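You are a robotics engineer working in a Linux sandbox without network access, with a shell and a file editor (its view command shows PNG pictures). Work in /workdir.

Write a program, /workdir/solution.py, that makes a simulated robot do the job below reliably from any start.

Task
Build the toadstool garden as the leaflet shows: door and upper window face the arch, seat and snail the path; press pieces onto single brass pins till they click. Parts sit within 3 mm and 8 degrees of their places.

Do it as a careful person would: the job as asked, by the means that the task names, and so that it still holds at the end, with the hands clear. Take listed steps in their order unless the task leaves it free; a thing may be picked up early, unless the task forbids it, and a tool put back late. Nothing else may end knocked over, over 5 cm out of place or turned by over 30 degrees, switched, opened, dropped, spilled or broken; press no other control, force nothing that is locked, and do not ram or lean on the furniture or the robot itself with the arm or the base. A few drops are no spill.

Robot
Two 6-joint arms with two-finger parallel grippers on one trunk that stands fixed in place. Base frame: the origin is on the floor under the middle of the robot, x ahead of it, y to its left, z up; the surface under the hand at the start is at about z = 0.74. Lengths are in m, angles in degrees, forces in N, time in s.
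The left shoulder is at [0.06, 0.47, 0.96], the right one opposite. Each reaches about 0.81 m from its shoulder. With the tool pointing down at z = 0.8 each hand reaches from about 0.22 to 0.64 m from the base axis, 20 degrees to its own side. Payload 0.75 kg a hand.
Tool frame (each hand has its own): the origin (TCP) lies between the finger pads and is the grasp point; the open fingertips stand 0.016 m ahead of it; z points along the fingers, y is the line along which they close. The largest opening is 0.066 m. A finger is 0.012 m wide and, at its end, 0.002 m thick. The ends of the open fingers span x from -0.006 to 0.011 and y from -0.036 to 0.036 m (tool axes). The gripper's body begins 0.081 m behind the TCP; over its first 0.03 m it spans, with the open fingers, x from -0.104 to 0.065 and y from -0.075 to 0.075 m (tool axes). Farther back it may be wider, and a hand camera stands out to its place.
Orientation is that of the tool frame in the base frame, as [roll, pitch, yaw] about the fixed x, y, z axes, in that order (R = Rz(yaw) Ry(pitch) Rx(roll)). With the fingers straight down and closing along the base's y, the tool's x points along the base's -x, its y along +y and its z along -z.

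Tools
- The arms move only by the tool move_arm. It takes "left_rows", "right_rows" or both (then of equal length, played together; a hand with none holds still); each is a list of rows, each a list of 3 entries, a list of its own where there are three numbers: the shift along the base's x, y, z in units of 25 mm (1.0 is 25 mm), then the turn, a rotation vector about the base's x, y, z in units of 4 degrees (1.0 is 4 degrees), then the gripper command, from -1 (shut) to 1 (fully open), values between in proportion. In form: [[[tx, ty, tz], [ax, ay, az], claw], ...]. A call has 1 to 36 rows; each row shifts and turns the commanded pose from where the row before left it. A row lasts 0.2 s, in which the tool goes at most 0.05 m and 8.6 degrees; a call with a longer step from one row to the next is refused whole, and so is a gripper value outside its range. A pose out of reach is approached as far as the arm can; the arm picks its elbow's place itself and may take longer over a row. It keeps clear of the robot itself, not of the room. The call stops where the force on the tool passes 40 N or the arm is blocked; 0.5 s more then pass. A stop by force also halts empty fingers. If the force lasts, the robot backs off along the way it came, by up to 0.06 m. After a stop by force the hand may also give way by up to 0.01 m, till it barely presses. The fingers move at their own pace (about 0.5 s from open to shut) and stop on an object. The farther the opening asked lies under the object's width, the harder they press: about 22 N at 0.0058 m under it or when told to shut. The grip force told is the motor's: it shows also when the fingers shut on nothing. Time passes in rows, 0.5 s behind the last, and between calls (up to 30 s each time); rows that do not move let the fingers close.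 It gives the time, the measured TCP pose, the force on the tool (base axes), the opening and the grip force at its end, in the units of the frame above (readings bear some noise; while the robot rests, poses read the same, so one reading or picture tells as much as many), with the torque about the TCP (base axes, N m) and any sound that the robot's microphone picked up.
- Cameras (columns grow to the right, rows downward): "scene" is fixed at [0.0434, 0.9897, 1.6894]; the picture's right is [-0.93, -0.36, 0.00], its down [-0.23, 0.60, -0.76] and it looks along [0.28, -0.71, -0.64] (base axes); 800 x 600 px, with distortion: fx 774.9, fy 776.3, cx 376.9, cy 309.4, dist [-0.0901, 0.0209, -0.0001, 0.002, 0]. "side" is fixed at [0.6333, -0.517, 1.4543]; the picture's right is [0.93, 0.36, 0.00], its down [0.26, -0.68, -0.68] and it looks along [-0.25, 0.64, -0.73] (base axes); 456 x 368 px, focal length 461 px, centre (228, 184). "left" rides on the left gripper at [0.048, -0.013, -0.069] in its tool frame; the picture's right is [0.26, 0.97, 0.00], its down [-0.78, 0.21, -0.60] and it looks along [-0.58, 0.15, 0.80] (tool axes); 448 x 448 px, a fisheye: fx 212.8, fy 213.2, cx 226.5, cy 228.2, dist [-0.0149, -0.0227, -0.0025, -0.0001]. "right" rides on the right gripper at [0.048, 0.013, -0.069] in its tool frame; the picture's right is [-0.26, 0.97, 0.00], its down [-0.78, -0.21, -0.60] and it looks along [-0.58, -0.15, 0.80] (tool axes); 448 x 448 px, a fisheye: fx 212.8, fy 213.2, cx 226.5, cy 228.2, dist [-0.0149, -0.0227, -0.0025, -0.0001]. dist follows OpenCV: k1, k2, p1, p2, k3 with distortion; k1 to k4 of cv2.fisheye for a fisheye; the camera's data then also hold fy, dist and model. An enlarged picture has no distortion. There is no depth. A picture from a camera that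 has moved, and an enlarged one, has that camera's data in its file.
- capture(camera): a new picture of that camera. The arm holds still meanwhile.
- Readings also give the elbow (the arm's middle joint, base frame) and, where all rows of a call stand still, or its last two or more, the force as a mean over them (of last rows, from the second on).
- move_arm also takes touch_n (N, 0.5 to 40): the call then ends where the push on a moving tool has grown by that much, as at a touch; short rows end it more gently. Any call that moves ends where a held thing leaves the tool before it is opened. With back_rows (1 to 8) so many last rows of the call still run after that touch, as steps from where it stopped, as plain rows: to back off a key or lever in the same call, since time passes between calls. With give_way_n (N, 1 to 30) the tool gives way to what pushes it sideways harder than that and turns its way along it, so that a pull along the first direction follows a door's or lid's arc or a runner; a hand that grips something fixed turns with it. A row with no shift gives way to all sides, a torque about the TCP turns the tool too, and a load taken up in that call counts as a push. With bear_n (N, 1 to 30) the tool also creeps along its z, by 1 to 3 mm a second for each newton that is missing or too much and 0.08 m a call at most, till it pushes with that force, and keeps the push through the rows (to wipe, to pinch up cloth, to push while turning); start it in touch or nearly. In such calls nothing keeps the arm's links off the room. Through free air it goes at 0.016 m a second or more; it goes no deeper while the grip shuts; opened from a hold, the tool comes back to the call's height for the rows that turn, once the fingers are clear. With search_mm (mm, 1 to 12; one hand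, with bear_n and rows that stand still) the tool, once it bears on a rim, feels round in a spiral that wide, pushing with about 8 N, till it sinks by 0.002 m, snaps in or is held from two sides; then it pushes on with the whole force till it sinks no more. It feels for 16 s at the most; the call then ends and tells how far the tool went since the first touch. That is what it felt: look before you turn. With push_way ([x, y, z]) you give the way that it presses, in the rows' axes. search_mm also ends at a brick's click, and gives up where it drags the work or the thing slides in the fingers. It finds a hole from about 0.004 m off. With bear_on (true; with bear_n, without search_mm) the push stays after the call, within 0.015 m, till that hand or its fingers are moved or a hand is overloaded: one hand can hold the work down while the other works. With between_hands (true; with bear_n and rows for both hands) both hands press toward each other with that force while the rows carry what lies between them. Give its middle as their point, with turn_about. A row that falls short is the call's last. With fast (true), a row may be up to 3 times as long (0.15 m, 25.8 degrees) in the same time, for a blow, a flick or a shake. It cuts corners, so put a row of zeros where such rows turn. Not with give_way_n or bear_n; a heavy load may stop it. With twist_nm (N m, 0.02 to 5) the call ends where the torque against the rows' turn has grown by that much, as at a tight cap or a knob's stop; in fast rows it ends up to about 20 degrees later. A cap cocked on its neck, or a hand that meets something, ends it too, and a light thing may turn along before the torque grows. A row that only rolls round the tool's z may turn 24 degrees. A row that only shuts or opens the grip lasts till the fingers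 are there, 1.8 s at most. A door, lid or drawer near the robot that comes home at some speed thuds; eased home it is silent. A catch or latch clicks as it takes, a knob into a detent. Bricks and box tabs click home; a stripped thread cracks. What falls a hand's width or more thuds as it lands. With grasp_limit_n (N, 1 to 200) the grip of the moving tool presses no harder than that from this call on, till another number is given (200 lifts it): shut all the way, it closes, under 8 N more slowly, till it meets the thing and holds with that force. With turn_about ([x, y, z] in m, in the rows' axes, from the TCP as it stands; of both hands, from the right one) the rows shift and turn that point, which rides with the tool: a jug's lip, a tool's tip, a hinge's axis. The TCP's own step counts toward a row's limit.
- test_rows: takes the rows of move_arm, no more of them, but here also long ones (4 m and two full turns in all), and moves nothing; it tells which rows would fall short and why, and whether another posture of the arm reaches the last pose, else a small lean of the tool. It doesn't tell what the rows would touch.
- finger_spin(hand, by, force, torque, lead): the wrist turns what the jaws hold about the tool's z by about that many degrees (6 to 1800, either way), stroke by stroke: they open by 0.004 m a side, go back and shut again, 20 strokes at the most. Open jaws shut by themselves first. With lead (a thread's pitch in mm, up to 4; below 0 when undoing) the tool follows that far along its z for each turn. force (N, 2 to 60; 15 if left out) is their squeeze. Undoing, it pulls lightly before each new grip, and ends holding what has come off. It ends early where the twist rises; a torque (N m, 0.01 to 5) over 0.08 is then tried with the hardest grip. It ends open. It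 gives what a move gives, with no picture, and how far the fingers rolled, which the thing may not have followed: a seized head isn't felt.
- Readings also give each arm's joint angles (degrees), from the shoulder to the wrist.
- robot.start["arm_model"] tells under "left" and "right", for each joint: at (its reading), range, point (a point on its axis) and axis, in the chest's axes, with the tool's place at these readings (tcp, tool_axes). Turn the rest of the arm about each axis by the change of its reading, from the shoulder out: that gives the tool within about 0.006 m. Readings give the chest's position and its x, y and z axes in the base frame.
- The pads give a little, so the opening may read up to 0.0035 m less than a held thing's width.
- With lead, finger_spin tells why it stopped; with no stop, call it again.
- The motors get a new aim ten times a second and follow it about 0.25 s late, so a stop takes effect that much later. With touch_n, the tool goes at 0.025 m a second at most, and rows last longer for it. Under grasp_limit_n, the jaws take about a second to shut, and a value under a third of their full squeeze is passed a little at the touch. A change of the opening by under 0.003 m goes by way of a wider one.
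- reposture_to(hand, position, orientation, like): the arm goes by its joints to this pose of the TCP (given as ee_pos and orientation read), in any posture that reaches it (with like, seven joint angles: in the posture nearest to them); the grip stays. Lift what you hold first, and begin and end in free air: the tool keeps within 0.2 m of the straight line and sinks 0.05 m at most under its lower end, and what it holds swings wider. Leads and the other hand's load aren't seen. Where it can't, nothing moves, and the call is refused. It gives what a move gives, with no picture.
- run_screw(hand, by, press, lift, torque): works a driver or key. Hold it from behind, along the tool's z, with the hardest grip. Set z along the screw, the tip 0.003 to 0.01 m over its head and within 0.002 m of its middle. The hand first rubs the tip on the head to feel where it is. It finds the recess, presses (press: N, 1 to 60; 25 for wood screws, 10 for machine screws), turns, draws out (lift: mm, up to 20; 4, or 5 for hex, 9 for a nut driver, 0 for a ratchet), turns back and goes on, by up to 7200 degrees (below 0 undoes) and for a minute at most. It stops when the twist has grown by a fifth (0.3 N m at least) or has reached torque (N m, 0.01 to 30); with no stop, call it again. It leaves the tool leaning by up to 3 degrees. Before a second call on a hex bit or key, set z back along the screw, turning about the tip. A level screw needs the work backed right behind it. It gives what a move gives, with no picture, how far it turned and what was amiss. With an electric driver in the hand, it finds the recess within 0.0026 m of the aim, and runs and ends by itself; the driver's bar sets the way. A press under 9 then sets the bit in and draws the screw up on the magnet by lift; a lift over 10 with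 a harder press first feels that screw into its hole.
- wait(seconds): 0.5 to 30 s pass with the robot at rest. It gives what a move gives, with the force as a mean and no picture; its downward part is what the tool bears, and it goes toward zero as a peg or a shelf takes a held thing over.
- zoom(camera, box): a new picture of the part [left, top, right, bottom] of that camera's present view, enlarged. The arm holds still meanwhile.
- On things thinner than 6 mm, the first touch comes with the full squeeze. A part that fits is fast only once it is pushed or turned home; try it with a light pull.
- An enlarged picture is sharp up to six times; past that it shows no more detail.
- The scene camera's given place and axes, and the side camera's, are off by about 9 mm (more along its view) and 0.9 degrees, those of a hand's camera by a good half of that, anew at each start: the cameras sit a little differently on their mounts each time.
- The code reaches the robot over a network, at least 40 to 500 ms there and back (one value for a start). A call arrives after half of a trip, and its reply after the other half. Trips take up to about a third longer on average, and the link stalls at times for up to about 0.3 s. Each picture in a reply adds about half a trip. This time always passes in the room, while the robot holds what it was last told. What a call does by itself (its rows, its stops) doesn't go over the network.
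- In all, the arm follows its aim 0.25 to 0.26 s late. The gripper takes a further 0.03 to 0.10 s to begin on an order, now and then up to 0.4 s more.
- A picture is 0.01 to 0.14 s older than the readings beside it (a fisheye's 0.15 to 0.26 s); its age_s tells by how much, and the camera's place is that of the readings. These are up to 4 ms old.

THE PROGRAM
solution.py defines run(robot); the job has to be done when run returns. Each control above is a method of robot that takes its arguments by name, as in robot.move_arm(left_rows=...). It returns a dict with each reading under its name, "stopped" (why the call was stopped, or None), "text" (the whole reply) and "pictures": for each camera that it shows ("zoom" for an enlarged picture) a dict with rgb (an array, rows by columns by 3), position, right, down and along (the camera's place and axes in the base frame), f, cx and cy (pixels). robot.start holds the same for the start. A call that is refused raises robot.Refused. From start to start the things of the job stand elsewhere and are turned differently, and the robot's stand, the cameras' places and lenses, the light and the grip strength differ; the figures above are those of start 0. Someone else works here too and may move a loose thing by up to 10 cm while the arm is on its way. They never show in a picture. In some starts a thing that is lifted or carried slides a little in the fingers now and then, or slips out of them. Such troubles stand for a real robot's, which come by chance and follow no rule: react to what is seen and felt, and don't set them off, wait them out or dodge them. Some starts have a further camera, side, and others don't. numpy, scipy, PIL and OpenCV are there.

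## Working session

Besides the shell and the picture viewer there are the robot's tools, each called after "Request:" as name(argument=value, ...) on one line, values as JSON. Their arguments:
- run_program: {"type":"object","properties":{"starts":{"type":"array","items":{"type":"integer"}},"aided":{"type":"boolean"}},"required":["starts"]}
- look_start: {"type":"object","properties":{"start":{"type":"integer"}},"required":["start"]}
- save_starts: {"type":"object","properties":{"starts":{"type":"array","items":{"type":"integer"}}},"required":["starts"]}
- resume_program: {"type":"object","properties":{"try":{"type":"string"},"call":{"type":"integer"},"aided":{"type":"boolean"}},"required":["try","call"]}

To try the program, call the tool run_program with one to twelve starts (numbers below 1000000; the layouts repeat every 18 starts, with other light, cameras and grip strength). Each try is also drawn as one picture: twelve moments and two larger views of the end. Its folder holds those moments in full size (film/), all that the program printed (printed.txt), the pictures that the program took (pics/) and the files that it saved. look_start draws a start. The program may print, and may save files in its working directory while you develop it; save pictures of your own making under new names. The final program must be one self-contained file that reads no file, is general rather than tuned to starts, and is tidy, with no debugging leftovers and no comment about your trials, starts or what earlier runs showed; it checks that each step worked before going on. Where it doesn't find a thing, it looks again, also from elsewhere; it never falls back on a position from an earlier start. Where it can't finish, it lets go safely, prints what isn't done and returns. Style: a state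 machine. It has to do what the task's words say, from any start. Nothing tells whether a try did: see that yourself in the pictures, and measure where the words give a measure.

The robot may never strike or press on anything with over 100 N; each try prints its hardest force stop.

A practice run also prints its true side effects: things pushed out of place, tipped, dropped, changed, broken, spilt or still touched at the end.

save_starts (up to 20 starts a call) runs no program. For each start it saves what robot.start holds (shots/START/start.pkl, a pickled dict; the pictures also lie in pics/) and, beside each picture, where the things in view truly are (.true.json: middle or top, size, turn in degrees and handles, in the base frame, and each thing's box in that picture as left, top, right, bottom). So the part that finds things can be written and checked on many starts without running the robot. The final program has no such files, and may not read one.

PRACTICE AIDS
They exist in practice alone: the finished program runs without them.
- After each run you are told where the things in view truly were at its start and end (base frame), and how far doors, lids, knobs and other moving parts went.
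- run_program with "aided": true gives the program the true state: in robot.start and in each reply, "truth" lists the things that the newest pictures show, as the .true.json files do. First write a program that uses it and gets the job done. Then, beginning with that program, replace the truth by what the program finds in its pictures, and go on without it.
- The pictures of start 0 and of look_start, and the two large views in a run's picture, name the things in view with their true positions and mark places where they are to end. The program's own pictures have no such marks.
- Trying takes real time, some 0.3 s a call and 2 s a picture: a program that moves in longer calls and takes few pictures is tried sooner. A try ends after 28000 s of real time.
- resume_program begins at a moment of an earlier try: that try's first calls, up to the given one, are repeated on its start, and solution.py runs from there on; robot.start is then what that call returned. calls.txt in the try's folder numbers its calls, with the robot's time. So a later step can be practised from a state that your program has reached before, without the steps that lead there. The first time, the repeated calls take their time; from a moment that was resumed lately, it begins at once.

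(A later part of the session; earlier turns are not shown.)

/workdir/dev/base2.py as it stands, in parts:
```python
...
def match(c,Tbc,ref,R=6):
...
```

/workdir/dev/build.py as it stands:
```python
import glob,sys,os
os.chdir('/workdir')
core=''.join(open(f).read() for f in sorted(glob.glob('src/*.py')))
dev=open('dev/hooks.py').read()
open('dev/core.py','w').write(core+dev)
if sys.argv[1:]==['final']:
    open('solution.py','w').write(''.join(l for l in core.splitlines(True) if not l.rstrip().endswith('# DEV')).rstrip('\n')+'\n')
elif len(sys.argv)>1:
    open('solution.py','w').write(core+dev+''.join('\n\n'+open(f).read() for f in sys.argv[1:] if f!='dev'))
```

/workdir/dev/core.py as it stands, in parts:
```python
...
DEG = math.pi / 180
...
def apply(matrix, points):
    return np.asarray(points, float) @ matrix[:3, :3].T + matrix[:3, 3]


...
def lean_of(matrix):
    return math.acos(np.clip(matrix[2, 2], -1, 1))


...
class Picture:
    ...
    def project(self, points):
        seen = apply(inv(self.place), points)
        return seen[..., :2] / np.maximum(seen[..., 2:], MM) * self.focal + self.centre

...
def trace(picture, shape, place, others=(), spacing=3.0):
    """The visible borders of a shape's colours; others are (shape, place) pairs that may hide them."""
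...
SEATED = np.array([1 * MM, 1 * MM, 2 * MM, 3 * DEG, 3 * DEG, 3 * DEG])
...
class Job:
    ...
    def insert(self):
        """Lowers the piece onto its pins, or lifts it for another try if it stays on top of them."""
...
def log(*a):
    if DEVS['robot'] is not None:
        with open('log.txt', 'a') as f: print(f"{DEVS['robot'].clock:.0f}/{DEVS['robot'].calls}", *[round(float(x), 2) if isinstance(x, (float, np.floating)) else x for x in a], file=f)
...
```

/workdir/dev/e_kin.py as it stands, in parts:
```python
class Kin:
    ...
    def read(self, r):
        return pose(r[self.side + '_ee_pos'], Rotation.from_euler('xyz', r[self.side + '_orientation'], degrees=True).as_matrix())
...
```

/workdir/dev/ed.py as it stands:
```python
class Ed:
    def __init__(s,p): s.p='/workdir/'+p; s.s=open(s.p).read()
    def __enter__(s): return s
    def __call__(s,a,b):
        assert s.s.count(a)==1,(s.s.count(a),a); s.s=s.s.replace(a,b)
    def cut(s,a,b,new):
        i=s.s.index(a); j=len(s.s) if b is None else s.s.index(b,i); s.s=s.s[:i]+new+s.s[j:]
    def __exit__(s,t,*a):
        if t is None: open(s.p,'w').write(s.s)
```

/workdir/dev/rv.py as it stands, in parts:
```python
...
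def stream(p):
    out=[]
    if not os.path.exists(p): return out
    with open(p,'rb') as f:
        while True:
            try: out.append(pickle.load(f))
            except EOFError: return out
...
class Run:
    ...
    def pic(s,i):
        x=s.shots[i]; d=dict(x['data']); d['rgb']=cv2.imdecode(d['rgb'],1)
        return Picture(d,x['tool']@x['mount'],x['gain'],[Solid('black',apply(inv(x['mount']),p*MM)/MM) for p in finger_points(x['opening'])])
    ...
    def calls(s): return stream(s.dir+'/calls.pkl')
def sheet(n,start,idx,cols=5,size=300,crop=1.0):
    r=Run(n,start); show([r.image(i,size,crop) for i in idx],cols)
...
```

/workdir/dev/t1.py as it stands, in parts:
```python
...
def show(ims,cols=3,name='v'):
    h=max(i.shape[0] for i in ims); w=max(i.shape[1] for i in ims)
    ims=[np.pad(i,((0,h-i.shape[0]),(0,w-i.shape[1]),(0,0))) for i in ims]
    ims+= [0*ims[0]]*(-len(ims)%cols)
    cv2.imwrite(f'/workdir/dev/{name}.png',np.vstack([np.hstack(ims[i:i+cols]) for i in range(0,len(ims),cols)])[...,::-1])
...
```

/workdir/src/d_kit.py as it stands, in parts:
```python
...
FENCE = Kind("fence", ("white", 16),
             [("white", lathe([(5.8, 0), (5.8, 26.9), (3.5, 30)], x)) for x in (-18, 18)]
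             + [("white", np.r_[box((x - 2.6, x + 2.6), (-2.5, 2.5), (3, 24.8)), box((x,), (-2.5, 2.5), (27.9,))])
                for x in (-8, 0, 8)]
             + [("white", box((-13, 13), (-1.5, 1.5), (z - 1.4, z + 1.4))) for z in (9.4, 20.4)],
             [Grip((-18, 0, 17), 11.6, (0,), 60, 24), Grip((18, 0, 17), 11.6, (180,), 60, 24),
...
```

```bash
cd /workdir; cat src/e_vision.py; cat dev/rv.py
```

```text
# ---------------------------------------------------------------- pictures

def colour_space(rgb):
    red, green, blue = np.moveaxis(np.log(np.asarray(rgb, np.float32) + 12), -1, 0)
    return np.stack([(red - green) / 0.06, (blue - green) / 0.07, (red + green + blue) / 0.5], -1)


def likeness_tables():
    """For each colour, how much every RGB value looks like it, from 0 to 1."""
    levels = np.arange(64) * 4 + 2
    values = colour_space(np.stack(np.meshgrid(levels, levels, levels, indexing="ij"), -1).reshape(-1, 3))
    tables = {}
    for name, shades in COLOURS.items():
        shades = colour_space(shades)
        nearest = np.inf
        for dark, light in zip(shades, shades[1:]):
            span = light - dark
            along = np.clip((values - dark) @ span / (span @ span), 0, 1)
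            nearest = np.minimum(nearest, ((values - dark - along[:, None] * span) ** 2).sum(1))
        leeway = 4 + 0.06 * np.sum(shades[-1, :2] ** 2)
        tables[name] = (1 / (1 + (nearest / leeway) ** 2)).astype(np.float32)
    return tables


LIKENESS = likeness_tables()


def colour_index(rgb):
    level = np.clip(rgb, 0, 255).astype(np.int32) // 4
    return level[..., 0] * 4096 + level[..., 1] * 64 + level[..., 2]


def greenish(rgb):
    red, green, blue = np.moveaxis(rgb, -1, 0)
    return (green > 1.14 * red + 2) & (green < 1.7 * red) & (green > 1.4 * blue + 2)


class Picture:
    """A picture without distortion, its camera's pose and what stands in the way."""

    def __init__(self, data, place, gain=1.0, hand=()):
        self.rgb = cv2.GaussianBlur((data["rgb"] * gain).astype(np.float32), (0, 0), 0.6)
        self.size = np.array(self.rgb.shape[1::-1])
        self.focal, self.centre = data["f"], np.array([data["cx"], data["cy"]])
        self.place = place
        self.hand = list(hand)

    def project(self, points):
        seen = apply(inv(self.place), points)
        return seen[..., :2] / np.maximum(seen[..., 2:], MM) * self.focal + self.centre

    def rays(self, pixels):
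        flat = (np.asarray(pixels, float) - self.centre) / self.focal
        return np.concatenate([flat, np.ones_like(flat[..., :1])], -1) @ self.place[:3, :3].T

    def onto_level(self, pixels, height):
        rays, eye = self.rays(pixels), self.place[:3, 3]
        return eye + rays * (height - eye[2]) / np.minimum(rays[..., 2:], -0.05)

    def holds(self, pixels, margin=3):
        return ((pixels > margin) & (pixels < self.size - 1 - margin)).all(-1)

    def colours_at(self, pixels):
        pixels = pixels.astype(np.float32)
        return cv2.remap(self.rgb, pixels[..., 0], pixels[..., 1], cv2.INTER_LINEAR,
                         borderMode=cv2.BORDER_REPLICATE)

    def index(self):
        return colour_index(self.rgb)

    def likeness(self, colour):
        return LIKENESS[colour][self.index]

    def homography(self, plane, cell):
        """The map to pixels from square cells on a frame's x-y plane."""
        lens = np.array([[self.focal, 0, self.centre[0]], [0, self.focal, self.centre[1]], [0, 0, 1]])
        return lens @ (inv(self.place) @ plane)[:3, [0, 1, 3]] * (cell, cell, 1)

    def open_view(self):
        return ~self.cover(self.hand, self.place, 4)

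    def shows(self, point, margin=3):
        pixel = self.project(point)
        return bool(self.holds(pixel, margin) and self.open_view[int(pixel[1]), int(pixel[0])])

    def cover(self, solids, place, margin):
        """Mask of the pixels that the solids cover."""
        mask = np.zeros(self.size[::-1], np.uint8)
        for solid in solids:
            pixels = np.clip(self.project(apply(place, solid.points)), -9999, 9999)
            cv2.fillConvexPoly(mask, cv2.convexHull(pixels.round().astype(np.int32)), 1)
        return cv2.dilate(mask, np.ones((2 * margin + 1,) * 2)) > 0

    def slopes(self, points, pivot):
        """Change of the points' pixels with a shift and a turn about the pivot."""
        axes = self.place[:3, :3]
        seen = (points - self.place[:3, 3]) @ axes
        shift = (axes.T[:2] - seen[:, :2, None] / seen[:, 2:, None] * axes[:, 2]) * self.focal / seen[:, 2:, None]
        return np.concatenate([shift, np.cross((points - pivot)[:, None], shift)], -1)


@dataclass
class Outline:
    points: np.ndarray      # in the shape's frame
    pixels: np.ndarray
    normals: np.ndarray
    colours: np.ndarray


def trace(picture, shape, place, others=(), spacing=3.0):
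    """The visible borders of a shape's colours; others are (shape, place) pairs that may hide them."""
    samples, frames = [], []
    for solid in shape:
        pixels = picture.project(apply(place, solid.points))
        frames.append((solid, place, pixels))
        corner = cv2.convexHull(pixels.astype(np.float32), returnPoints=False).ravel()
        after = np.roll(corner, -1)
        sides = pixels[after] - pixels[corner]
        lengths = norm(sides, axis=1) + 1e-9
        ends = np.cumsum(lengths)
        at = np.arange(0.5, ends[-1], max(spacing, ends[-1] / 400))
        k = np.searchsorted(ends, at)
        share = ((ends[k] - at) / lengths[k])[:, None]
        samples.append((solid.points[corner[k]] * share + solid.points[after[k]] * (1 - share),
                        sides[k][:, ::-1] * (1, -1) / lengths[k, None], np.full(len(k), solid.colour)))
    for solids, where in [*others, (picture.hand, picture.place)]:
        frames += [(solid, where, picture.project(apply(where, solid.points))) for solid in solids]
    points, normals, colours = (np.concatenate(column) for column in zip(*samples))
    world = apply(place, points)
    pixels = picture.project(world)
    depth = apply(inv(picture.place), world)[:, 2]
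    keep = picture.holds(pixels) & (depth > 0.02)
    beside = pixels + 1.5 * normals
    rays = picture.rays(beside)
    nearest, same = np.full(len(points), np.inf), np.zeros(len(points), bool)
    for solid, where, spread in frames:
        near = np.flatnonzero(keep & ((beside > spread.min(0)) & (beside < spread.max(0))).all(1))
        if len(near):
            entry = solid.entry(apply(inv(where), picture.place[:3, 3]), rays[near] @ where[:3, :3])
            first = near[entry < nearest[near]]
            same[first] = colours[first] == solid.colour
            nearest[near] = np.minimum(nearest[near], entry)
    keep &= ~same & (nearest > depth - 1.2 * MM)
    return Outline(points[keep], pixels[keep], normals[keep], colours[keep])


def find_edges(picture, outline, span):
    """Offsets along the normals to the likeliest edge of the right colour, and its worth from 0 to 1."""
    steps = np.arange(-span - 2.5, span + 2.6, 0.5)
    strip = picture.colours_at(outline.pixels[:, None] + outline.normals[:, None] * steps[:, None])
    index = colour_index(strip)
    like = np.zeros(index.shape, np.float32)
    for colour in np.unique(outline.colours):
        rows = outline.colours == colour
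        like[rows] = LIKENESS[colour][index[rows]]
    change = norm(strip[:, 6:-4] - strip[:, 4:-6], axis=2)
    before, after = norm(strip[:, 5:-5] - strip[:, 3:-7], axis=2), norm(strip[:, 7:-3] - strip[:, 5:-5], axis=2)
    inside, outside = np.maximum(like[:, :-10], like[:, 2:-8]), like[:, 10:]
    contrast = ((strip[:, 9:-1] - strip[:, 1:-9]) ** 2).sum(2)
    worth = ((change >= before) & (change >= after)) * contrast / (contrast + 250) * inside * (1 - 0.8 * outside)
    worth *= change / (change.max(1, keepdims=True) * 0.3 + change * 0.7 + 1e-6)
    best = np.argmax(worth * np.exp(-(steps[5:-5] / span) ** 2), 1)
    pick = np.arange(len(best)), best
    bend = before[pick] + after[pick] - 2 * change[pick] - 1e-6
    return steps[5:-5][best] + 0.5 * np.clip((before[pick] - after[pick]) / (2 * bend), -1, 1), worth[pick]


UPRIGHT = np.array([50 * MM, 50 * MM, 1.0 * MM, 0.01 * DEG, 0.01 * DEG, 60 * DEG])
FREE = np.array([50 * MM] * 3 + [30 * DEG] * 3)


@dataclass
class Fit:
    place: np.ndarray
    support: float = 0.0    # share of the outline that lies on fitting edges
    length: int = 0         # number of outline points in view
    certainty: np.ndarray = None


def fit_shape(pictures, shape, place, freedom, spans=(6, 4, 2, 2), others=(), prior=None):
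    """Moves the shape till its outline lies on the pictures' edges.

    freedom holds the standard deviations about the prior pose, or a whole covariance matrix.
    """
    prior = place if prior is None else prior
    stiffness = np.linalg.inv(freedom) if freedom.ndim == 2 else np.diag(freedom ** -2.0)
    fit = Fit(place)
    for span in spans:
        found = []
        for picture in pictures:
            outline = trace(picture, shape, fit.place, others)
            if len(outline.points):
                slopes = picture.slopes(apply(fit.place, outline.points), fit.place[:3, 3])
                found.append((np.einsum("ni,nij->nj", outline.normals, slopes), *find_edges(picture, outline, span)))
        if not found:
            return Fit(fit.place)
        slopes, offsets, worth = (np.concatenate(column) for column in zip(*found))
        step = np.zeros(6)
        for width in (span / 2, span / 3, span / 4, span / 4):
            weights = worth / (width ** 2 + (offsets - slopes @ step) ** 2) / 3
            certainty = slopes.T @ (slopes * weights[:, None])
            step = np.linalg.solve(certainty + stiffness,
                                   slopes.T @ (weights * offsets) + stiffness @ gap(fit.place, prior))
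        support = np.mean((np.abs(offsets - slopes @ step) < 1.2) * np.minimum(worth / 0.25, 1))
        fit = Fit(nudged(fit.place, step), support, len(worth), certainty)
    return fit


"""run viewer: Run(n,start).pic(i), .sheet([...])"""
from t1 import *
import glob,os
def stream(p):
    out=[]
    if not os.path.exists(p): return out
    with open(p,'rb') as f:
        while True:
            try: out.append(pickle.load(f))
            except EOFError: return out
K={k.name:k for k in KINDS}
class Run:
    def __init__(s,n,start=None):
        s.dir=glob.glob(f'/workdir/runs/{n:03d}_start{"*" if start is None else start}')[0]; s.shots=stream(s.dir+'/shots.pkl'); s.keep=stream(s.dir+'/keep.pkl'); s.start=pickle.load(open(s.dir+'/start.pkl','rb'))
        s.A={k:Arm(types.SimpleNamespace(start=s.start),k) for k in('left','right')}
        for t,i,a in s.keep:
            if t=='cal':
                s.base=a[0]
                for k,v in a[1].items(): s.A[k].offsets,s.A[k].mount,s.A[k].gain,s.A[k].root=v
    def pic(s,i):
        x=s.shots[i]; d=dict(x['data']); d['rgb']=cv2.imdecode(d['rgb'],1)
        return Picture(d,x['tool']@x['mount'],x['gain'],[Solid('black',apply(inv(x['mount']),p*MM)/MM) for p in finger_points(x['opening'])])
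    def image(s,i,size=300,crop=1.0):
        p=s.pic(i); sc=2; im=cv2.resize((255*np.clip(p.rgb/240,0,1)**0.8).astype(np.uint8),None,fx=sc,fy=sc,interpolation=cv2.INTER_CUBIC); c=np.array([448,448])
        for t,j,a in s.keep:
            if j==i and len(a)==2 and isinstance(a[0],str):
                for q in ((trace(p,K[a[0]].shape,a[1],spacing=4).pixels+.5)*sc).astype(int): cv2.circle(im,tuple(q.tolist()),1 if crop<.7 else 2,(0,255,255),-1)
                c=(p.project(apply(a[1],(0,0,K[a[0]].height/2)))*sc).astype(int)
        h=int(448*crop); c=np.clip(c,h,896-h); im=cv2.resize(im[c[1]-h:c[1]+h,c[0]-h:c[0]+h],(size,size),interpolation=cv2.INTER_AREA)[::-1,::-1].copy()
        cv2.putText(im,str(i),(3,14),0,0.5,(255,255,0),1); return im
    def calls(s): return stream(s.dir+'/calls.pkl')
def sheet(n,start,idx,cols=5,size=300,crop=1.0):
    r=Run(n,start); show([r.image(i,size,crop) for i in idx],cols)
def job_at(r,k=0):
    """Job rebuilt as it was after its k-th survey"""
    t,i,a=[x for x in r.keep if x[0]=='survey'][k]
    j=Job.__new__(Job); j.__dict__.update(Job(types.SimpleNamespace(start=r.start)).__dict__); j.arms=tuple(r.A.values()); j.base=a[1]; j.table=a[1][2,3]-LAWN_HEIGHT
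    j.loose=[Piece(K[n],p) for n,p in a[0]]; j.built={LEAFLET[n]:p for n,p in a[2].items()}; j.pics=[r.pic(n) for n in range(i-(19 if int(r.dir.split('/')[-1][:3])>19 else 17),i+1)]
    j.mat=find_mat(j.pics,j.table); j.clutter=carve_clutter(j.pics,j.table,j.mat,[(p.kind.shape,p.place) for p in j.pieces()]+[(PLINTH,j.base)]); return j
def topview(j,clutter=True):
    W=[on_level(p,p.open_view.astype(np.float32),j.table) for p in j.pics]; im=sum(on_level(p,p.rgb,j.table)*w[...,None] for p,w in zip(j.pics,W))/(sum(W)[...,None]+1e-3)
    im=np.clip(im,0,255).astype(np.uint8); H=j.clutter; c=cv2.applyColorMap(np.clip((H-j.table)/0.2*255,0,255).astype(np.uint8),cv2.COLORMAP_JET)[...,::-1]; m=(H>j.table)&clutter
    im[m]=im[m]*0.55+c[m]*0.45; return im.transpose(1,0,2)[::-1,::-1].copy()
if __name__=='__main__':
    a=sys.argv; sheet(int(a[1]),int(a[2]),eval(a[3]),*[eval(x) for x in a[4:]])
```

```bash
cd /workdir/dev; cat > /tmp/a.py <<'E'
import sys; sys.path.insert(0,'/workdir/dev')
from rv import *
r=Run(22,59); C=r.calls()
for i in range(500,508):
    n,kw,rep=C[i]
    rows=kw.get('right_rows')
    print(i+1,n,len(rows) if rows else '', rows and np.round(np.sum([x[0] for x in rows],0)*25,1), rows and round((rows[-1][2]+1)*33,1), rep.get('right_ee_pos'),rep.get('right_opening'),rep.get('right_ft_force'), [ (t.get('middle') or t.get('top'),t.get('turn')) for t in rep.get('truth',[]) if 'purple' in t['name']])
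sheet(22,59,[93,94,95],3,440,0.6)
E
python /tmp/a.py
```

```text
501 move_arm 1 [ 0.   0.2 -7.8] 0.0 [0.5584, -0.0447, 0.7973] 0.0256 [-1.0, -1.3, 5.3] [(None, None)]
502 move_arm 1 [-0.4 -5.7 -6.8] 0.0 [0.5571, -0.0458, 0.7919] 0.0256 [-2.0, -2.9, 2.5] [(None, None)]
503 move_arm 1 [ -3.   -2.4 -10. ] 0.0 [0.5571, -0.0459, 0.7893] 0.0256 [4.9, 5.5, 8.8] [(None, None)]
504 move_arm 1 [2.2 1.5 2.9] 0.0 [0.5572, -0.0458, 0.7892] 0.0256 [3.4, 5.0, 10.6] [(None, None)]
505 move_arm 1 [0. 0. 0.] 32.8 [0.555, -0.0478, 0.7816] 0.0327 [1.1, 2.0, 2.8] [(None, None)]
506 move_arm 5 [ 4.1  5.3 61.7] 32.8 [0.5549, -0.0477, 0.8168] 0.0327 [-1.3, -0.5, -4.0] [(None, None)]
507 zoom  None None None None None [(None, None)]
508 move_arm 3 [-1.5  0.  24.5] 32.8 [0.5545, -0.0479, 0.8417] 0.0327 [0.4, -1.1, -3.3] [(None, None)]
```

View /workdir/dev/v.png

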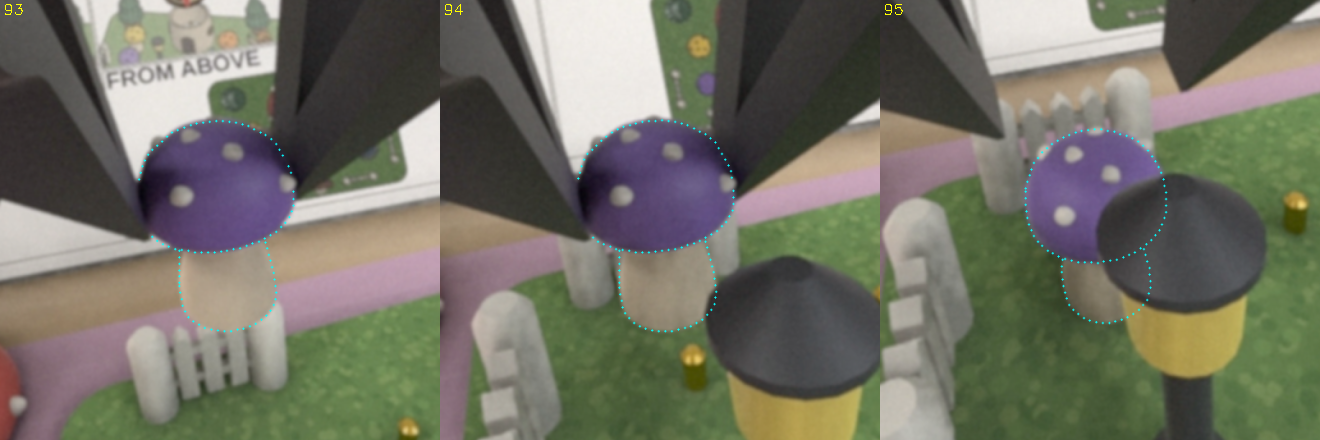

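```bash
cd /workdir/dev; cat > rel.py <<'E'
"""jump of the hand at release: rel.py RUN"""
from rv import *
import re,collections
S=collections.defaultdict(list)
for d in sorted(glob.glob(f'/workdir/runs/{int(sys.argv[1]):03d}_start*')):
    C=stream(d+'/calls.pkl')
    for l in open(d+'/log.txt'):
        m=re.match(r'\d+/(\d+)  SEATED (\D+) \d',l)
        if m:
            k=int(m[1]); 
            nxt=C[k]
            side='left' if 'left_rows' in nxt[1] else 'right'
            if nxt[0]!='move_arm' or nxt[1][side+'_rows'][-1][2]<-0.99: continue
            a=np.array(C[k-1][2][side+'_ee_pos']); b=np.array(nxt[2][side+'_ee_pos'])
            S[m[2]].append(np.r_[norm((b-a)[:2])*1e3,(b-a)[2]*1e3])
for k,v in S.items():
    v=np.array(v); print(f'{k:18s}',len(v),'side mean %.1f max %.1f'%(v[:,0].mean(),v[:,0].max()),' z mean %.1f min %.1f'%(v[:,1].mean(),v[:,1].min()))
E
python rel.py 22
```

```text
Traceback (most recent call last):
  File "/workdir/dev/rel.py", line 14, in <module>
    a=np.array(C[k-1][2][side+'_ee_pos']); b=np.array(nxt[2][side+'_ee_pos'])
               ~~~~~~~~~^^^^^^^^^^^^^^^^
KeyError: 'right_ee_pos'
```

```bash
cd /workdir/dev; python - <<'E'
s=open('rel.py').read()
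s=s.replace("a=np.array(C[k-1][2][side+'_ee_pos'])","a=np.array([c for c in C[:k] if side+'_ee_pos' in c[2]][-1][2][side+'_ee_pos'])")
open('rel.py','w').write(s)
E
python rel.py 22; grep -A22 "ITEM orange" ../runs/022_start57/log.txt | tail -3 | cut -c1-150; grep -B8 "SEATED orange" ../runs/022_start57/log.txt | cut -c1-150
```

```text
fence              36 side mean 0.9 max 2.3  z mean -1.7 min -7.3
arch               9 side mean 1.1 max 3.5  z mean -2.1 min -6.3
snail              9 side mean 0.8 max 1.7  z mean -1.8 min -4.1
seat               9 side mean 1.0 max 1.8  z mean -2.0 min -6.1
lamp               9 side mean 1.0 max 3.6  z mean -1.9 min -7.5
well               9 side mean 0.8 max 1.7  z mean -1.0 min -3.5
orange toadstool   9 side mean 0.8 max 1.9  z mean -1.7 min -6.6
purple toadstool   10 side mean 1.3 max 3.0  z mean -2.8 min -7.6
yellow toadstool   9 side mean 1.4 max 3.3  z mean -2.6 min -6.3
tea light          9 side mean 0.8 max 1.6  z mean -1.4 min -3.7
tree               18 side mean 0.9 max 1.7  z mean -1.7 min -5.7
lower storey       9 side mean 1.3 max 4.4  z mean -2.4 min -6.6
upper storey       9 side mean 1.1 max 2.3  z mean -1.5 min -4.8
roof               9 side mean 1.2 max 1.9  z mean -1.7 min -3.9
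small cap          9 side mean 1.2 max 3.0  z mean -2.1 min -5.4
666/426     steer [ 0.2 -0.1 -1.8] [-0.8  0.9 -1.8] -> [0.4 0.3 0.6] [ 0.1  0.5 -0.1]
667/427     steer [ 0.4  0.3 -0.9] [2.1 4.9 3.9] -> [ 0.   0.  -0.1] [ 0.5  0.1 -0.2]
668/428     steer [ 0.   0.  -2.1] [ 0.6 -0.1 -1.8] -> [0.2 0.1 0.3] [ 0.6 -0.  -0.2]
665/425   over [-0.2  0.1  9.8 -0.1 -0.5  0.3]
666/426     steer [ 0.2 -0.1 -1.8] [-0.8  0.9 -1.8] -> [0.4 0.3 0.6] [ 0.1  0.5 -0.1]
667/427     steer [ 0.4  0.3 -0.9] [2.1 4.9 3.9] -> [ 0.   0.  -0.1] [ 0.5  0.1 -0.2]
668/428     steer [ 0.   0.  -2.1] [ 0.6 -0.1 -1.8] -> [0.2 0.1 0.3] [ 0.6 -0.  -0.2]
669/429     steer [ 0.   0.  -3.2] [ 0.1  0.8 -3.2] -> [-0.3 -0.3  0.1] [ 0.1 -0.1 -0. ]
669/429   in [ 0.1  0.2  0.9 -0.7  0.1  0.2] False
670/430    ! None ['heard: snap']
670/430   press 4 [-0.  -0.1 -0.4 -0.8  0.2  0.3] True
671/431  SEATED orange toadstool 0 [ 0.1 -0.1 -0.4 -0.8  0.1  0.4] True
```

```bash
cd /workdir; awk '/ITEM fence/{n++} n==2' runs/022_start60/log.txt | grep -v shot | cut -c1-150 | sed -n 1,200p | grep -v "^[0-9/]*     steer" | head -60
```

```text
223/120 ITEM fence (55, -71, 0, 0) from [ 407.6 -165.4] right [18.  0. 17.] tilt 10.0 cost 1.29
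228/123   look 0.97 [ 0.3 -0.   0.1  0.  -0.  -0. ]
232/128   down [-0.9  0.1 -0.5 -0.1  0.4  0.6]
234/129   shut 10.5 11.6 [-0.6  0.4 -0.4 -0.1  0.1  0.3]
238/132   held 0.83 48 [-1.   0.5  0.3  1.5  2.4 -1.2] 10.5
238/132   lawn [-0.2  0.4  0.1  0.1 -0.   0. ]
240/134   held 0.8 50 [-0.   0.1  0.1  0.3  0.2 -0.1] 10.5
240/134   lawn [ 0.1  0.  -0.2  0.1 -0.1  0.1]
249/144   over [ 0.1  0.2  9.8 -1.   0.2  0.2]
252/147   in [ 1.   0.7  7.3 -0.6 -0.2  0. ] False
253/148   feel 2 [ 0.3  0.2  6.5 -0.7 -0.   0. ] False
254/149   feel 4 [-0.8 -1.   2.6 -0.9  0.2  0. ] False
255/150   press 2 [-0.6 -0.8  1.  -0.9  0.2 -0. ] False
256/152   held 0.87 52 [ 1.6  1.3 -3.8  2.3 -1.4 -2.3] 10.5
256/152   lawn [-0.2 -0.1 -0.4  0.1 -0.   0. ]
256/152  SEATED fence 0 [-1.7 -2.4  4.2  0.5 -2.6  1.8] False
256/152   RETRY
261/156   held 0.83 52 [ 0.1 -0.  -0.   0.1  0.4  0. ] 10.5
261/156   lawn [ 0.  -0.   0.1  0.  -0.  -0. ]
279/176   over [ 0.7  1.1 13.2  3.1 -2.3 -0.3]
280/177   in [ 0.3  1.  12.8  3.3 -2.4 -0.3] False
281/178   feel 2 [ 0.8  1.3 13.2  3.5 -2.4 -0.1] False
282/179   feel 4 [-1.  -3.9  2.3  2.5 -1.5 -0.1] False
283/180   press 2 [-1.1 -3.7  2.4  2.7 -1.5 -0. ] False
284/181   press 4 [-1.2 -3.3  2.1  2.9 -1.5 -0. ] False
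284/182   press 7 [-1.3 -2.9  1.   3.1 -1.6  0.1] False
285/184   held 0.76 47 [-2.1 -0.1 -0.9  1.2 -3.  -0.2] 10.9
285/184   lawn [-0.2 -0.3  0.3 -0.1  0.  -0. ]
285/184  SEATED fence 1 [-0.7 -0.4  2.6  5.9 -2.8 -0.1] False
285/184   RETRY
291/188   held 0.74 46 [ 0.1 -0.   0.1  0.5 -0.3 -0.1] 10.9
291/188   lawn [-4.9 -7.3 -0.3 -0.   0.1  0.8]
291/188 REPLAN fence (55, -71, 0, 0) from [ 407.9 -165.5] right [18.  0. 17.] tilt 10.0 cost 2.89
295/190   held 0.66 48 [-0.1 -0.1 -0.1 -0.5  0.2  0.1] 10.9
295/190   lawn [ 0.2  0.4 -0.2  0.1 -0.  -0.1]
297/192   held 0.69 47 [-0.1  0.1  0.2  0.3  0.2 -0.1] 10.9
297/192   lawn [-0.1 -0.1 -0.5  0.   0.   0. ]
307/202   over [-0.4  0.1  9.5 -0.7  0.1  0.1]
311/206   in [-1.  -0.6  2.  -0.4 -0.4 -0.3] False
312/207   press 2 [ 0.1 -0.6  1.2 -0.4 -0.4 -0.2] False
313/209   held 0.71 44 [ 0.  -0.1 -0.5 -1.  -1.2  0.1] 10.5
313/209   lawn [ 0.  -0.1  0.7 -0.   0.1  0.1]
313/209  SEATED fence 2 [-0.2 -0.3  1.6  0.8  0.6 -0.3] False
317/211   left [-0.8 -1.3 -4.3 -0.4  0.3 -0.1]
317/212   lawn [ 0.3  0.3  0.2  0.1 -0.  -0.1]
317/212  CHECK fence 0.97 [-0.4  0.1  0.3 -0.1  0.1  0.1]
```

```bash
cd /workdir; awk -F'[/ ]' '$2>=135 && $2<=179' runs/022_start60/log.txt | grep "steer\|shot" | cut -c1-110 | sed 's/  */ /g' | sed -n '6,40p'; cd dev; python rv.py 22 60 "[46,47,48,49,50,51]" 6 230 0.7; grep -n "shot" ../runs/022_start60/log.txt | sed -n 44,53p | tr '\n' ' '
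```

```text
246/140 steer [-0.1 0.7 0.3] [-0.4 0.4 -1.2] -> [1.4 0.3 1.4] [ 0.5 0.4 -0.1]
247/141 steer [1.4 0.3 1.4] [-0.5 0.1 -2.3] -> [ 0.9 -0.3 2. ] [ 0.4 0.5 -0.1]
248/142 steer [ 0.9 -0.3 2. ] [ 8. -0.6 5.5] -> [0.9 0. 2.7] [ 0.9 -0.1 -0.2]
248/143 steer [0.9 0. 2.7] [1.3 0.2 3.9] -> [ 0.7 -0.5 0.2] [ 1. -0.2 -0.3]
249/144 steer [ 0.7 -0.5 0.2] [ 0.7 -0.5 0.3] -> [-0.1 -0.2 -0.3] [ 1. -0.2 -0.2]
250/145 steer [-0.1 -0.2 -1.8] [-1.7 -1.9 -0.6] -> [-0.7 -0.2 -0.9] [ 0.9 -0.1 -0.1]
251/146 steer [-0.7 -0.2 -2.4] [-4.7 3.4 -2.2] -> [-0.9 -0.4 -1. ] [0.7 0.1 0. ]
252/147 steer [-0.9 -0.4 -3. ] [-0.9 -0.3 -4.4] -> [-1. -0.7 -2.8] [ 0.6 0.2 -0. ]
256/152 shot 50
261/156 shot 51
262/157 steer [ 0. -0.5 -7.3] [-7.1 0.6 -9.6] -> [-0.3 -0.1 -0.2] [-0.4 0.6 0.3]
263/158 steer [-0.3 -0.1 -3.7] [ 0.6 0.9 -4.6] -> [ 0.4 0.2 -1.5] [-0.3 0.5 0.3]
264/159 steer [ 0.4 0.2 -2.6] [-0.2 0.2 -2.9] -> [-0.1 -0.9 -2.8] [-0.5 0.7 0.4]
265/160 steer [-0.1 -0.9 -2.7] [ 3.2 -5.6 -2.3] -> [-0.3 -1.2 -2.6] [-0.9 0.7 0.4]
266/161 steer [-0.3 -1.2 -2. ] [-0.1 -1. -1.2] -> [-0.3 -1.3 -2. ] [-1. 0.7 0.3]
267/162 steer [-0.3 -1.3 -2. ] [-0.1 -0.9 -0.6] -> [-0.5 -1.3 -1.8] [-1.2 0.9 0.3]
268/163 steer [-0.5 -1.3 -2. ] [-0.2 -0.9 -1. ] -> [-0.7 -1.6 -3.1] [-1.4 1. 0.2]
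269/164 steer [-0.7 -1.6 -2. ] [-0.3 -1. 0.2] -> [-0.7 -1.1 -1.2] [-1.5 1.1 0.2]
270/165 steer [-0.7 -1.1 -2. ] [-1.4 -0.1 -1.7] -> [-0.5 -1.2 -2.2] [-1.7 1.3 0.3]
270/166 steer [-0.5 -1.2 -2. ] [-4.1 2.4 -0.2] -> [-0.6 -1. -2.1] [-1.9 1.4 0.4]
271/167 steer [-0.6 -1. -2. ] [-0.6 -0.7 -1.4] -> [-0.7 -1.2 -2.4] [-1.9 1.4 0.4]
272/168 steer [-0.7 -1.2 -2. ] [-0.3 -1.4 -1.9] -> [-0.6 -0.9 -1.7] [-2. 1.6 0.5]
273/169 steer [-0.6 -0.9 -2. ] [-0.3 -0.8 -1.5] -> [-0.6 -0.8 -2.2] [-2.2 1.8 0.7]
274/170 steer [-0.6 -0.8 -2.9] [-0.5 -1.1 -3.4] -> [-0.7 -0.7 -2.6] [-2.3 1.9 0.5]
275/171 steer [-0.7 -0.7 -2.8] [-2. 0.4 -2.4] -> [-0.7 -0.9 -3.2] [-2.6 2.1 0.7]
276/172 steer [-0.7 -0.9 -2. ] [-0.2 -1. -1. ] -> [-0.6 -0.9 -1.9] [-2.7 2.1 0.7]
276/173 steer [-0.6 -0.9 -2.9] [-1. -0.5 -2.5] -> [-0.6 -1. -2.7] [-3. 2.4 0.7]
277/174 steer [-0.6 -1. -2. ] [-0.6 -0.7 -1.6] -> [-0.7 -1.4 -2.3] [-3.3 2.5 0.8]
278/175 steer [-0.7 -1.4 -2. ] [ 6.6 -2. -0. ] -> [-0.6 -1.5 -1.9] [-3.2 2.4 0.4]
279/176 steer [-0.6 -1.5 -2. ] [ 0.3 -0.5 4. ] -> [-0.7 -1.1 -1.9] [-3.1 2.3 0.3]
280/177 steer [-0.7 -1.1 -5.2] [-2.5 -2.7 -5.6] -> [-0.3 -1. -4.8] [-3.3 2.4 0.3]
58:202/100    shot 43 61:204/102    shot 44 78:216/116    shot 45 83:219/119    shot 46 87:228/123    shot 47 96:238/132    shot 48 99:240/134    shot 49 120:256/152    shot 50 125:261/156    shot 51 156:285/184    shot 52 
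```

View /workdir/dev/v.png

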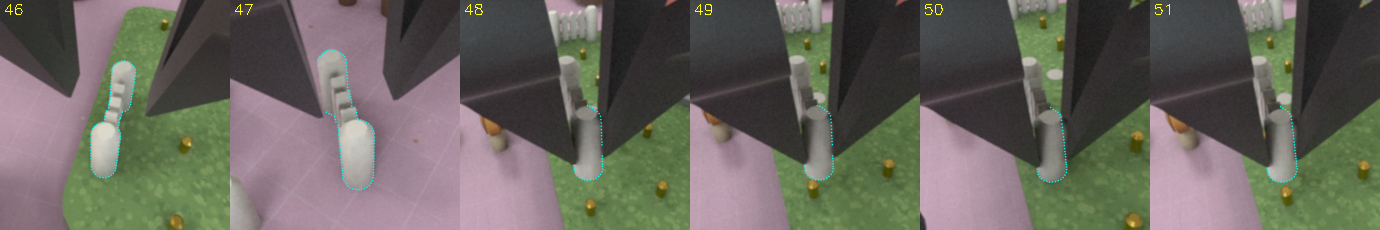

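```bash
cd /workdir/dev; cat tr.py; cat > /tmp/a.py <<'E'
import sys; sys.path.insert(0,'/workdir/dev')
from rv import *
r=Run(22,60); C=r.calls()
for i in (131,133,151,155,183,187):
    n,kw,rep=C[i]
    print(i+1,n,[(t['name'],{k:np.round(v,4).tolist() for k,v in t.items() if k not in('name','box','size','handles')}) for t in rep.get('truth',[]) if 'fence' in t['name'] and abs(np.array(t.get('middle') or t.get('top') or t.get('pos') or [0,0,0])[0]-0.41)<0.5][:4])
    break
print(C[131][2]['truth'][0])
E
python /tmp/a.py
```

```text
"""truth analysis: python tr.py RUN : jumps of loose things and in-hand errors"""
from rv import *
NAMES={'picket fence':FENCE,'rose arch':ARCH,'blue garden seat':SEAT,'orange snail':SNAIL,'battery tea light':TEA_LIGHT,'lower cottage storey':LOWER,'upper cottage storey':UPPER,'red cottage roof':ROOF,'stone well':WELL,'tiny yellow toadstool':YELLOW,'tiny purple toadstool':PURPLE,'tiny orange toadstool':ORANGE}
def truths(r): return [c[2].get('truth') for c in r.calls() if c[0]=='zoom']
if __name__=='__main__':
  for d in sorted(glob.glob(f'/workdir/runs/{int(sys.argv[1]):03d}_start*')):
    r=Run(int(sys.argv[1]),int(d.split('_start')[1])); T=truths(r); out=[]; rows=[]
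    for t,i,a in r.keep:
        if t in('held','look') and T[i]:
            k=K[a[0]]; c=[x for x in T[i] if NAMES.get(x['name']) is k]
            if not c: continue
            P=apply(a[1],k.skin); mid=apply(a[1],(k.skin.max(0)+k.skin.min(0))/2); x=min(c,key=lambda x:norm(x['centre']-mid)); e=(x['centre']-mid)/MM
            rows.append((i,t,k,e,x,a[1],mid))
    X=np.array([[1,*r[6][:2]] for r in rows]); E=np.array([r[3] for r in rows]); w=np.ones(len(E))
    for _ in range(5): res=E-X@np.linalg.lstsq(X*w[:,None],E*w[:,None],rcond=None)[0]; w=1/np.sqrt(1+(res**2).sum(1))
    for (i,t,k,_,x,p,_),e in zip(rows,res):
        if norm(e)>float(sys.argv[2]) or x['tilt']>4: out.append(f"{i}{t[0]}:{k.name[:3]}{e.round().astype(int)}t{x['tilt']}/{lean_of(p)/DEG:.0f}".replace(' ',','))
    print(d.split('_start')[1],' '.join(out)[:700])
132 zoom [('picket fence', {'centre': [0.336, -0.148, 0.755], 'yaw': -14.0, 'tilt': 0, 'foot_top_z': [0.74, 0.77]}), ('picket fence', {'centre': [0.411, 0.008, 0.806], 'yaw': 88.0, 'tilt': 0, 'foot_top_z': [0.791, 0.821]}), ('picket fence', {'centre': [0.64, 0.05, 0.755], 'yaw': -79.0, 'tilt': 0, 'foot_top_z': [0.74, 0.77]}), ('picket fence', {'centre': [0.446, 0.168, 0.773], 'yaw': 180.0, 'tilt': 0, 'foot_top_z': [0.758, 0.788]})]
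{'name': 'garden base', 'centre': [0.482, 0.062, 0.753], 'size': [0.24, 0.17, 0.027], 'yaw': -90.0, 'tilt': 0, 'foot_top_z': [0.74, 0.767]}
```

```bash
cd /workdir/dev; cat > /tmp/a.py <<'E'
import sys; sys.path.insert(0,'/workdir/dev')
from rv import *
r=Run(22,60); C=r.calls()
for i in (131,133,151,155,183,187,189,191,208,211):
    n,kw,rep=C[i]
    print(i+1,n,[(t['centre'],t['yaw'],t['tilt'],t['foot_top_z']) for t in rep.get('truth',[]) if ('fence' in t['name'] and norm(np.array(t['centre'][:2])-(0.41,0.008))<0.03) or 'base' in t['name']])
for t,i,a in r.keep:
    if t=='held' and 48<=i<=56: print(i,(apply(a[1],(0,0,.015))*1e3).round(1), lean_of(a[1])/DEG)
    if t=='lawn' and 48<=i<=56: print('    goal',(apply(a[0]@a[1],(0,0,.015))*1e3).round(1))
E
python /tmp/a.py
```

```text
132 zoom [([0.482, 0.062, 0.753], -90.0, 0, [0.74, 0.767]), ([0.411, 0.008, 0.806], 88.0, 0, [0.791, 0.821])]
134 zoom [([0.482, 0.062, 0.753], -90.0, 0, [0.74, 0.767]), ([0.415, 0.004, 0.794], 88.0, 3, [0.778, 0.81])]
152 zoom [([0.482, 0.062, 0.753], -90.0, 0, [0.74, 0.767]), ([0.411, 0.006, 0.774], 89.0, 4, [0.758, 0.791])]
156 zoom [([0.482, 0.062, 0.753], -90.0, 0, [0.74, 0.767]), ([0.413, 0.009, 0.793], 87.0, 5, [0.776, 0.809])]
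184 zoom [([0.482, 0.062, 0.753], -90.0, 0, [0.74, 0.767]), ([0.411, 0.006, 0.774], 90.0, 3, [0.758, 0.79])]
188 zoom [([0.476, 0.056, 0.753], -89.0, 0, [0.74, 0.767]), ([0.407, 0.001, 0.784], 90.0, 8, [0.766, 0.801])]
190 zoom [([0.476, 0.056, 0.753], -89.0, 0, [0.74, 0.767]), ([0.407, 0.002, 0.815], 91.0, 7, [0.798, 0.833])]
192 zoom [([0.476, 0.056, 0.753], -89.0, 0, [0.74, 0.767]), ([0.408, 0.002, 0.791], 91.0, 6, [0.774, 0.808])]
209 zoom [([0.476, 0.056, 0.753], -89.0, 0, [0.74, 0.767]), ([0.407, 0.0, 0.773], 91.0, 6, [0.758, 0.789])]
212 zoom [([0.476, 0.056, 0.753], -89.0, 0, [0.74, 0.767]), ([0.406, 0.0, 0.773], 91.0, 0, [0.758, 0.788])]
48 [416.1   5.5 804.4] 2.88955156089549
    goal [416.9   3.5 772.7]
49 [419.8   1.5 792.3] 0.6507003831727387
    goal [416.9   3.6 772.5]
50 [414.4   0.9 776.2] 2.6060800479099493
    goal [416.8   3.4 772. ]
51 [416.7   3.9 794.2] 0.18332296338028023
    goal [416.8   3.4 772.1]
52 [415.2   1.2 775. ] 6.542526685158486
    goal [416.6   3.2 772.5]
53 [411.1  -4.2 785. ] 1.4214677762252772
    goal [411.7  -4.2 772.1]
54 [411.   -3.5 817. ] 0.5252161613398497
    goal [411.9  -3.8 772.4]
55 [412.   -3.3 792. ] 0.4011036798151694
    goal [411.8  -4.  771.9]
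56 [411.7  -4.5 774.2] 1.0129182881220526
    goal [411.8  -4.  772.6]
```

```bash
cd /workdir/dev; cat > /tmp/a.py <<'E'
import sys; sys.path.insert(0,'/workdir/dev')
from rv import *
r=Run(22,60); ims=[]
for i in (49,54):
    p=r.pic(i); sc=4; im=cv2.resize((255*np.clip(p.rgb/240,0,1)**0.7).astype(np.uint8),None,fx=sc,fy=sc,interpolation=cv2.INTER_CUBIC)
    for s in p.hand:
        cv2.polylines(im,[cv2.convexHull(((p.project(apply(p.place,s.points))+.5)*sc).astype(np.int32))],True,(255,0,0),1)
    a=[a for t,j,a in r.keep if t=='held' and j==i][0]
    for s in FENCE.shape:
        cv2.polylines(im,[cv2.convexHull(((p.project(apply(a[1],s.points))+.5)*sc).astype(np.int32))],True,(255,255,0),1)
    for q in ((trace(p,FENCE.shape,a[1],spacing=3).pixels+.5)*sc).astype(int): cv2.circle(im,tuple(q.tolist()),2,(0,255,255),-1)
    c=(p.project(apply(a[1],(0,0,.015)))*sc).astype(int)
    ims.append(im[c[1]-300:c[1]+300,c[0]-200:c[0]+200][::-1,::-1].copy())
show(ims,2)
E
python /tmp/a.py
```

```text
(no output)
```

View /workdir/dev/v.png

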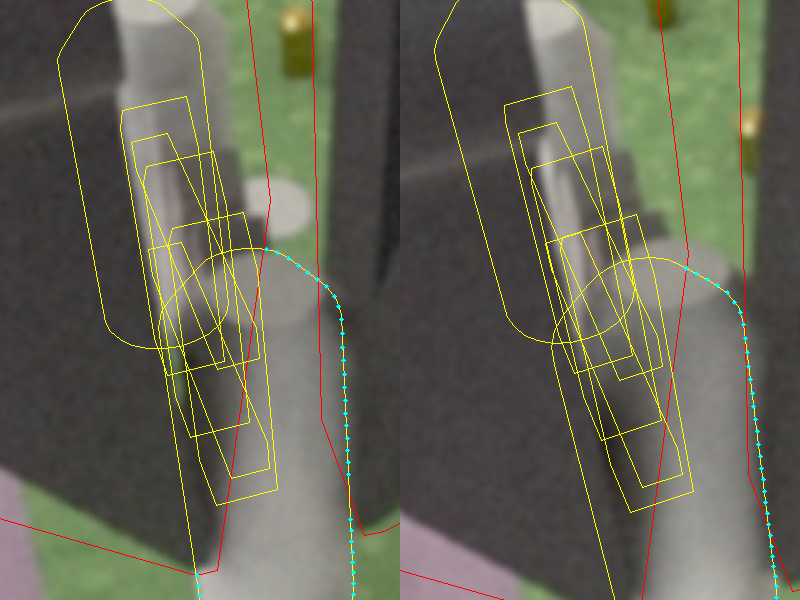

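```bash
cd /workdir/dev; cat > /tmp/a.py <<'E'
import sys; sys.path.insert(0,'/workdir/dev')
from rv import *
ims=[]
for st in (60,59):
  r=Run(22,st)
  idx=[i for t,i,a in r.keep if t in('check',) and a[0] in('fence','snail','lamp')]
  for i in (idx[0],idx[-1]):
    p=r.pic(i); sc=1; im=(255*np.clip(p.rgb/200,0,1)**0.5).astype(np.uint8)
    for s in p.hand:
        cv2.polylines(im,[cv2.convexHull(((p.project(apply(p.place,s.points))+.5)*sc).astype(np.int32))],True,(255,0,0),1)
    im=im[::-1,::-1].copy(); cv2.putText(im,f"{r.shots[i]['side']} {r.shots[i]['opening']*1e3:.0f}",(3,440),0,0.5,(255,255,0),1); ims.append(im[:300])
  i=[i for t,i,a in r.keep if t=='held' and a[0]=='lamp'][0]
  p=r.pic(i); im=(255*np.clip(p.rgb/200,0,1)**0.5).astype(np.uint8)
  for s in p.hand: cv2.polylines(im,[cv2.convexHull(((p.project(apply(p.place,s.points))+.5)*sc).astype(np.int32))],True,(255,0,0),1)
  ims.append(im[::-1,::-1][:300].copy())
show(ims,3)
E
python /tmp/a.py
```

```text
(no output)
```

View /workdir/dev/v.png

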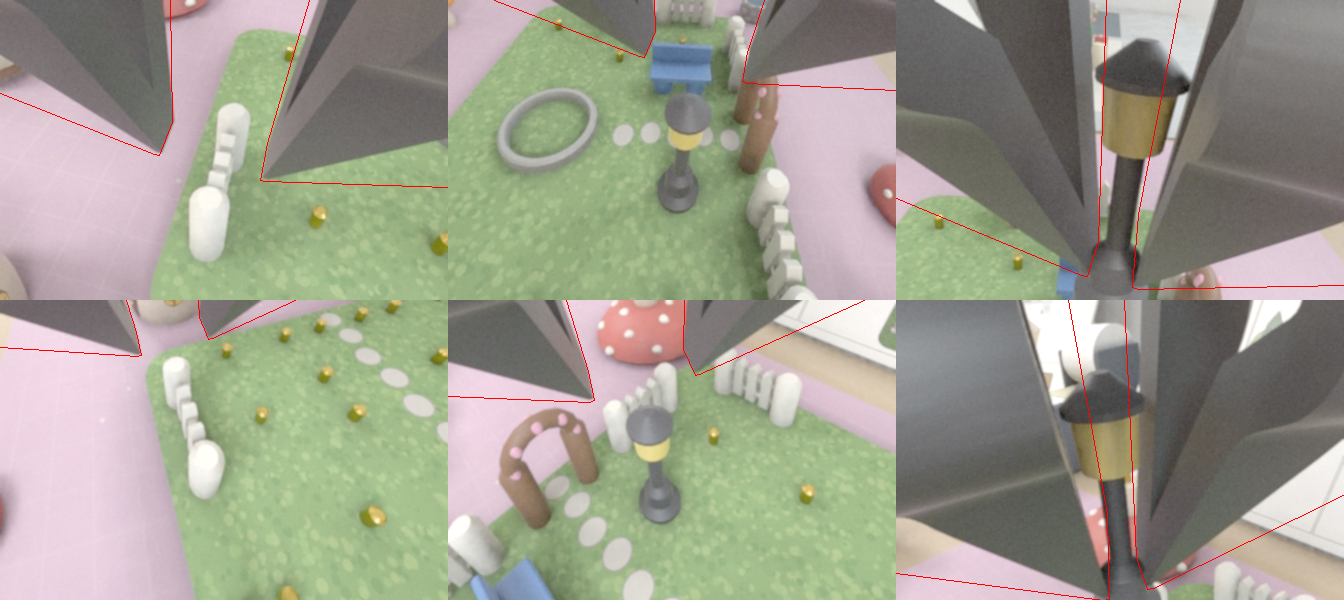

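```bash
cd /workdir; python - <<'E'
import sys; sys.path.insert(0,'dev')
from ed import Ed
with Ed('src/g_arm.py') as e:
    e("FINGER = [(16, 0, 1.5, -0.8, 9.3), (-33, 3, 24, -23, 24.5), (-42, 3.5, 26, -27, 29), (-72, 5, 26, -20, 20)]",
      "FINGER = [(16, 0.3, 1.5, -0.8, 9.3), (-33, 6, 24, -23, 24.5), (-42, 7, 26, -27, 29), (-72, 9, 26, -20, 20)]")
E
python dev/build.py dev; cd dev; python /tmp/a.py
```

```text
(no output)
```

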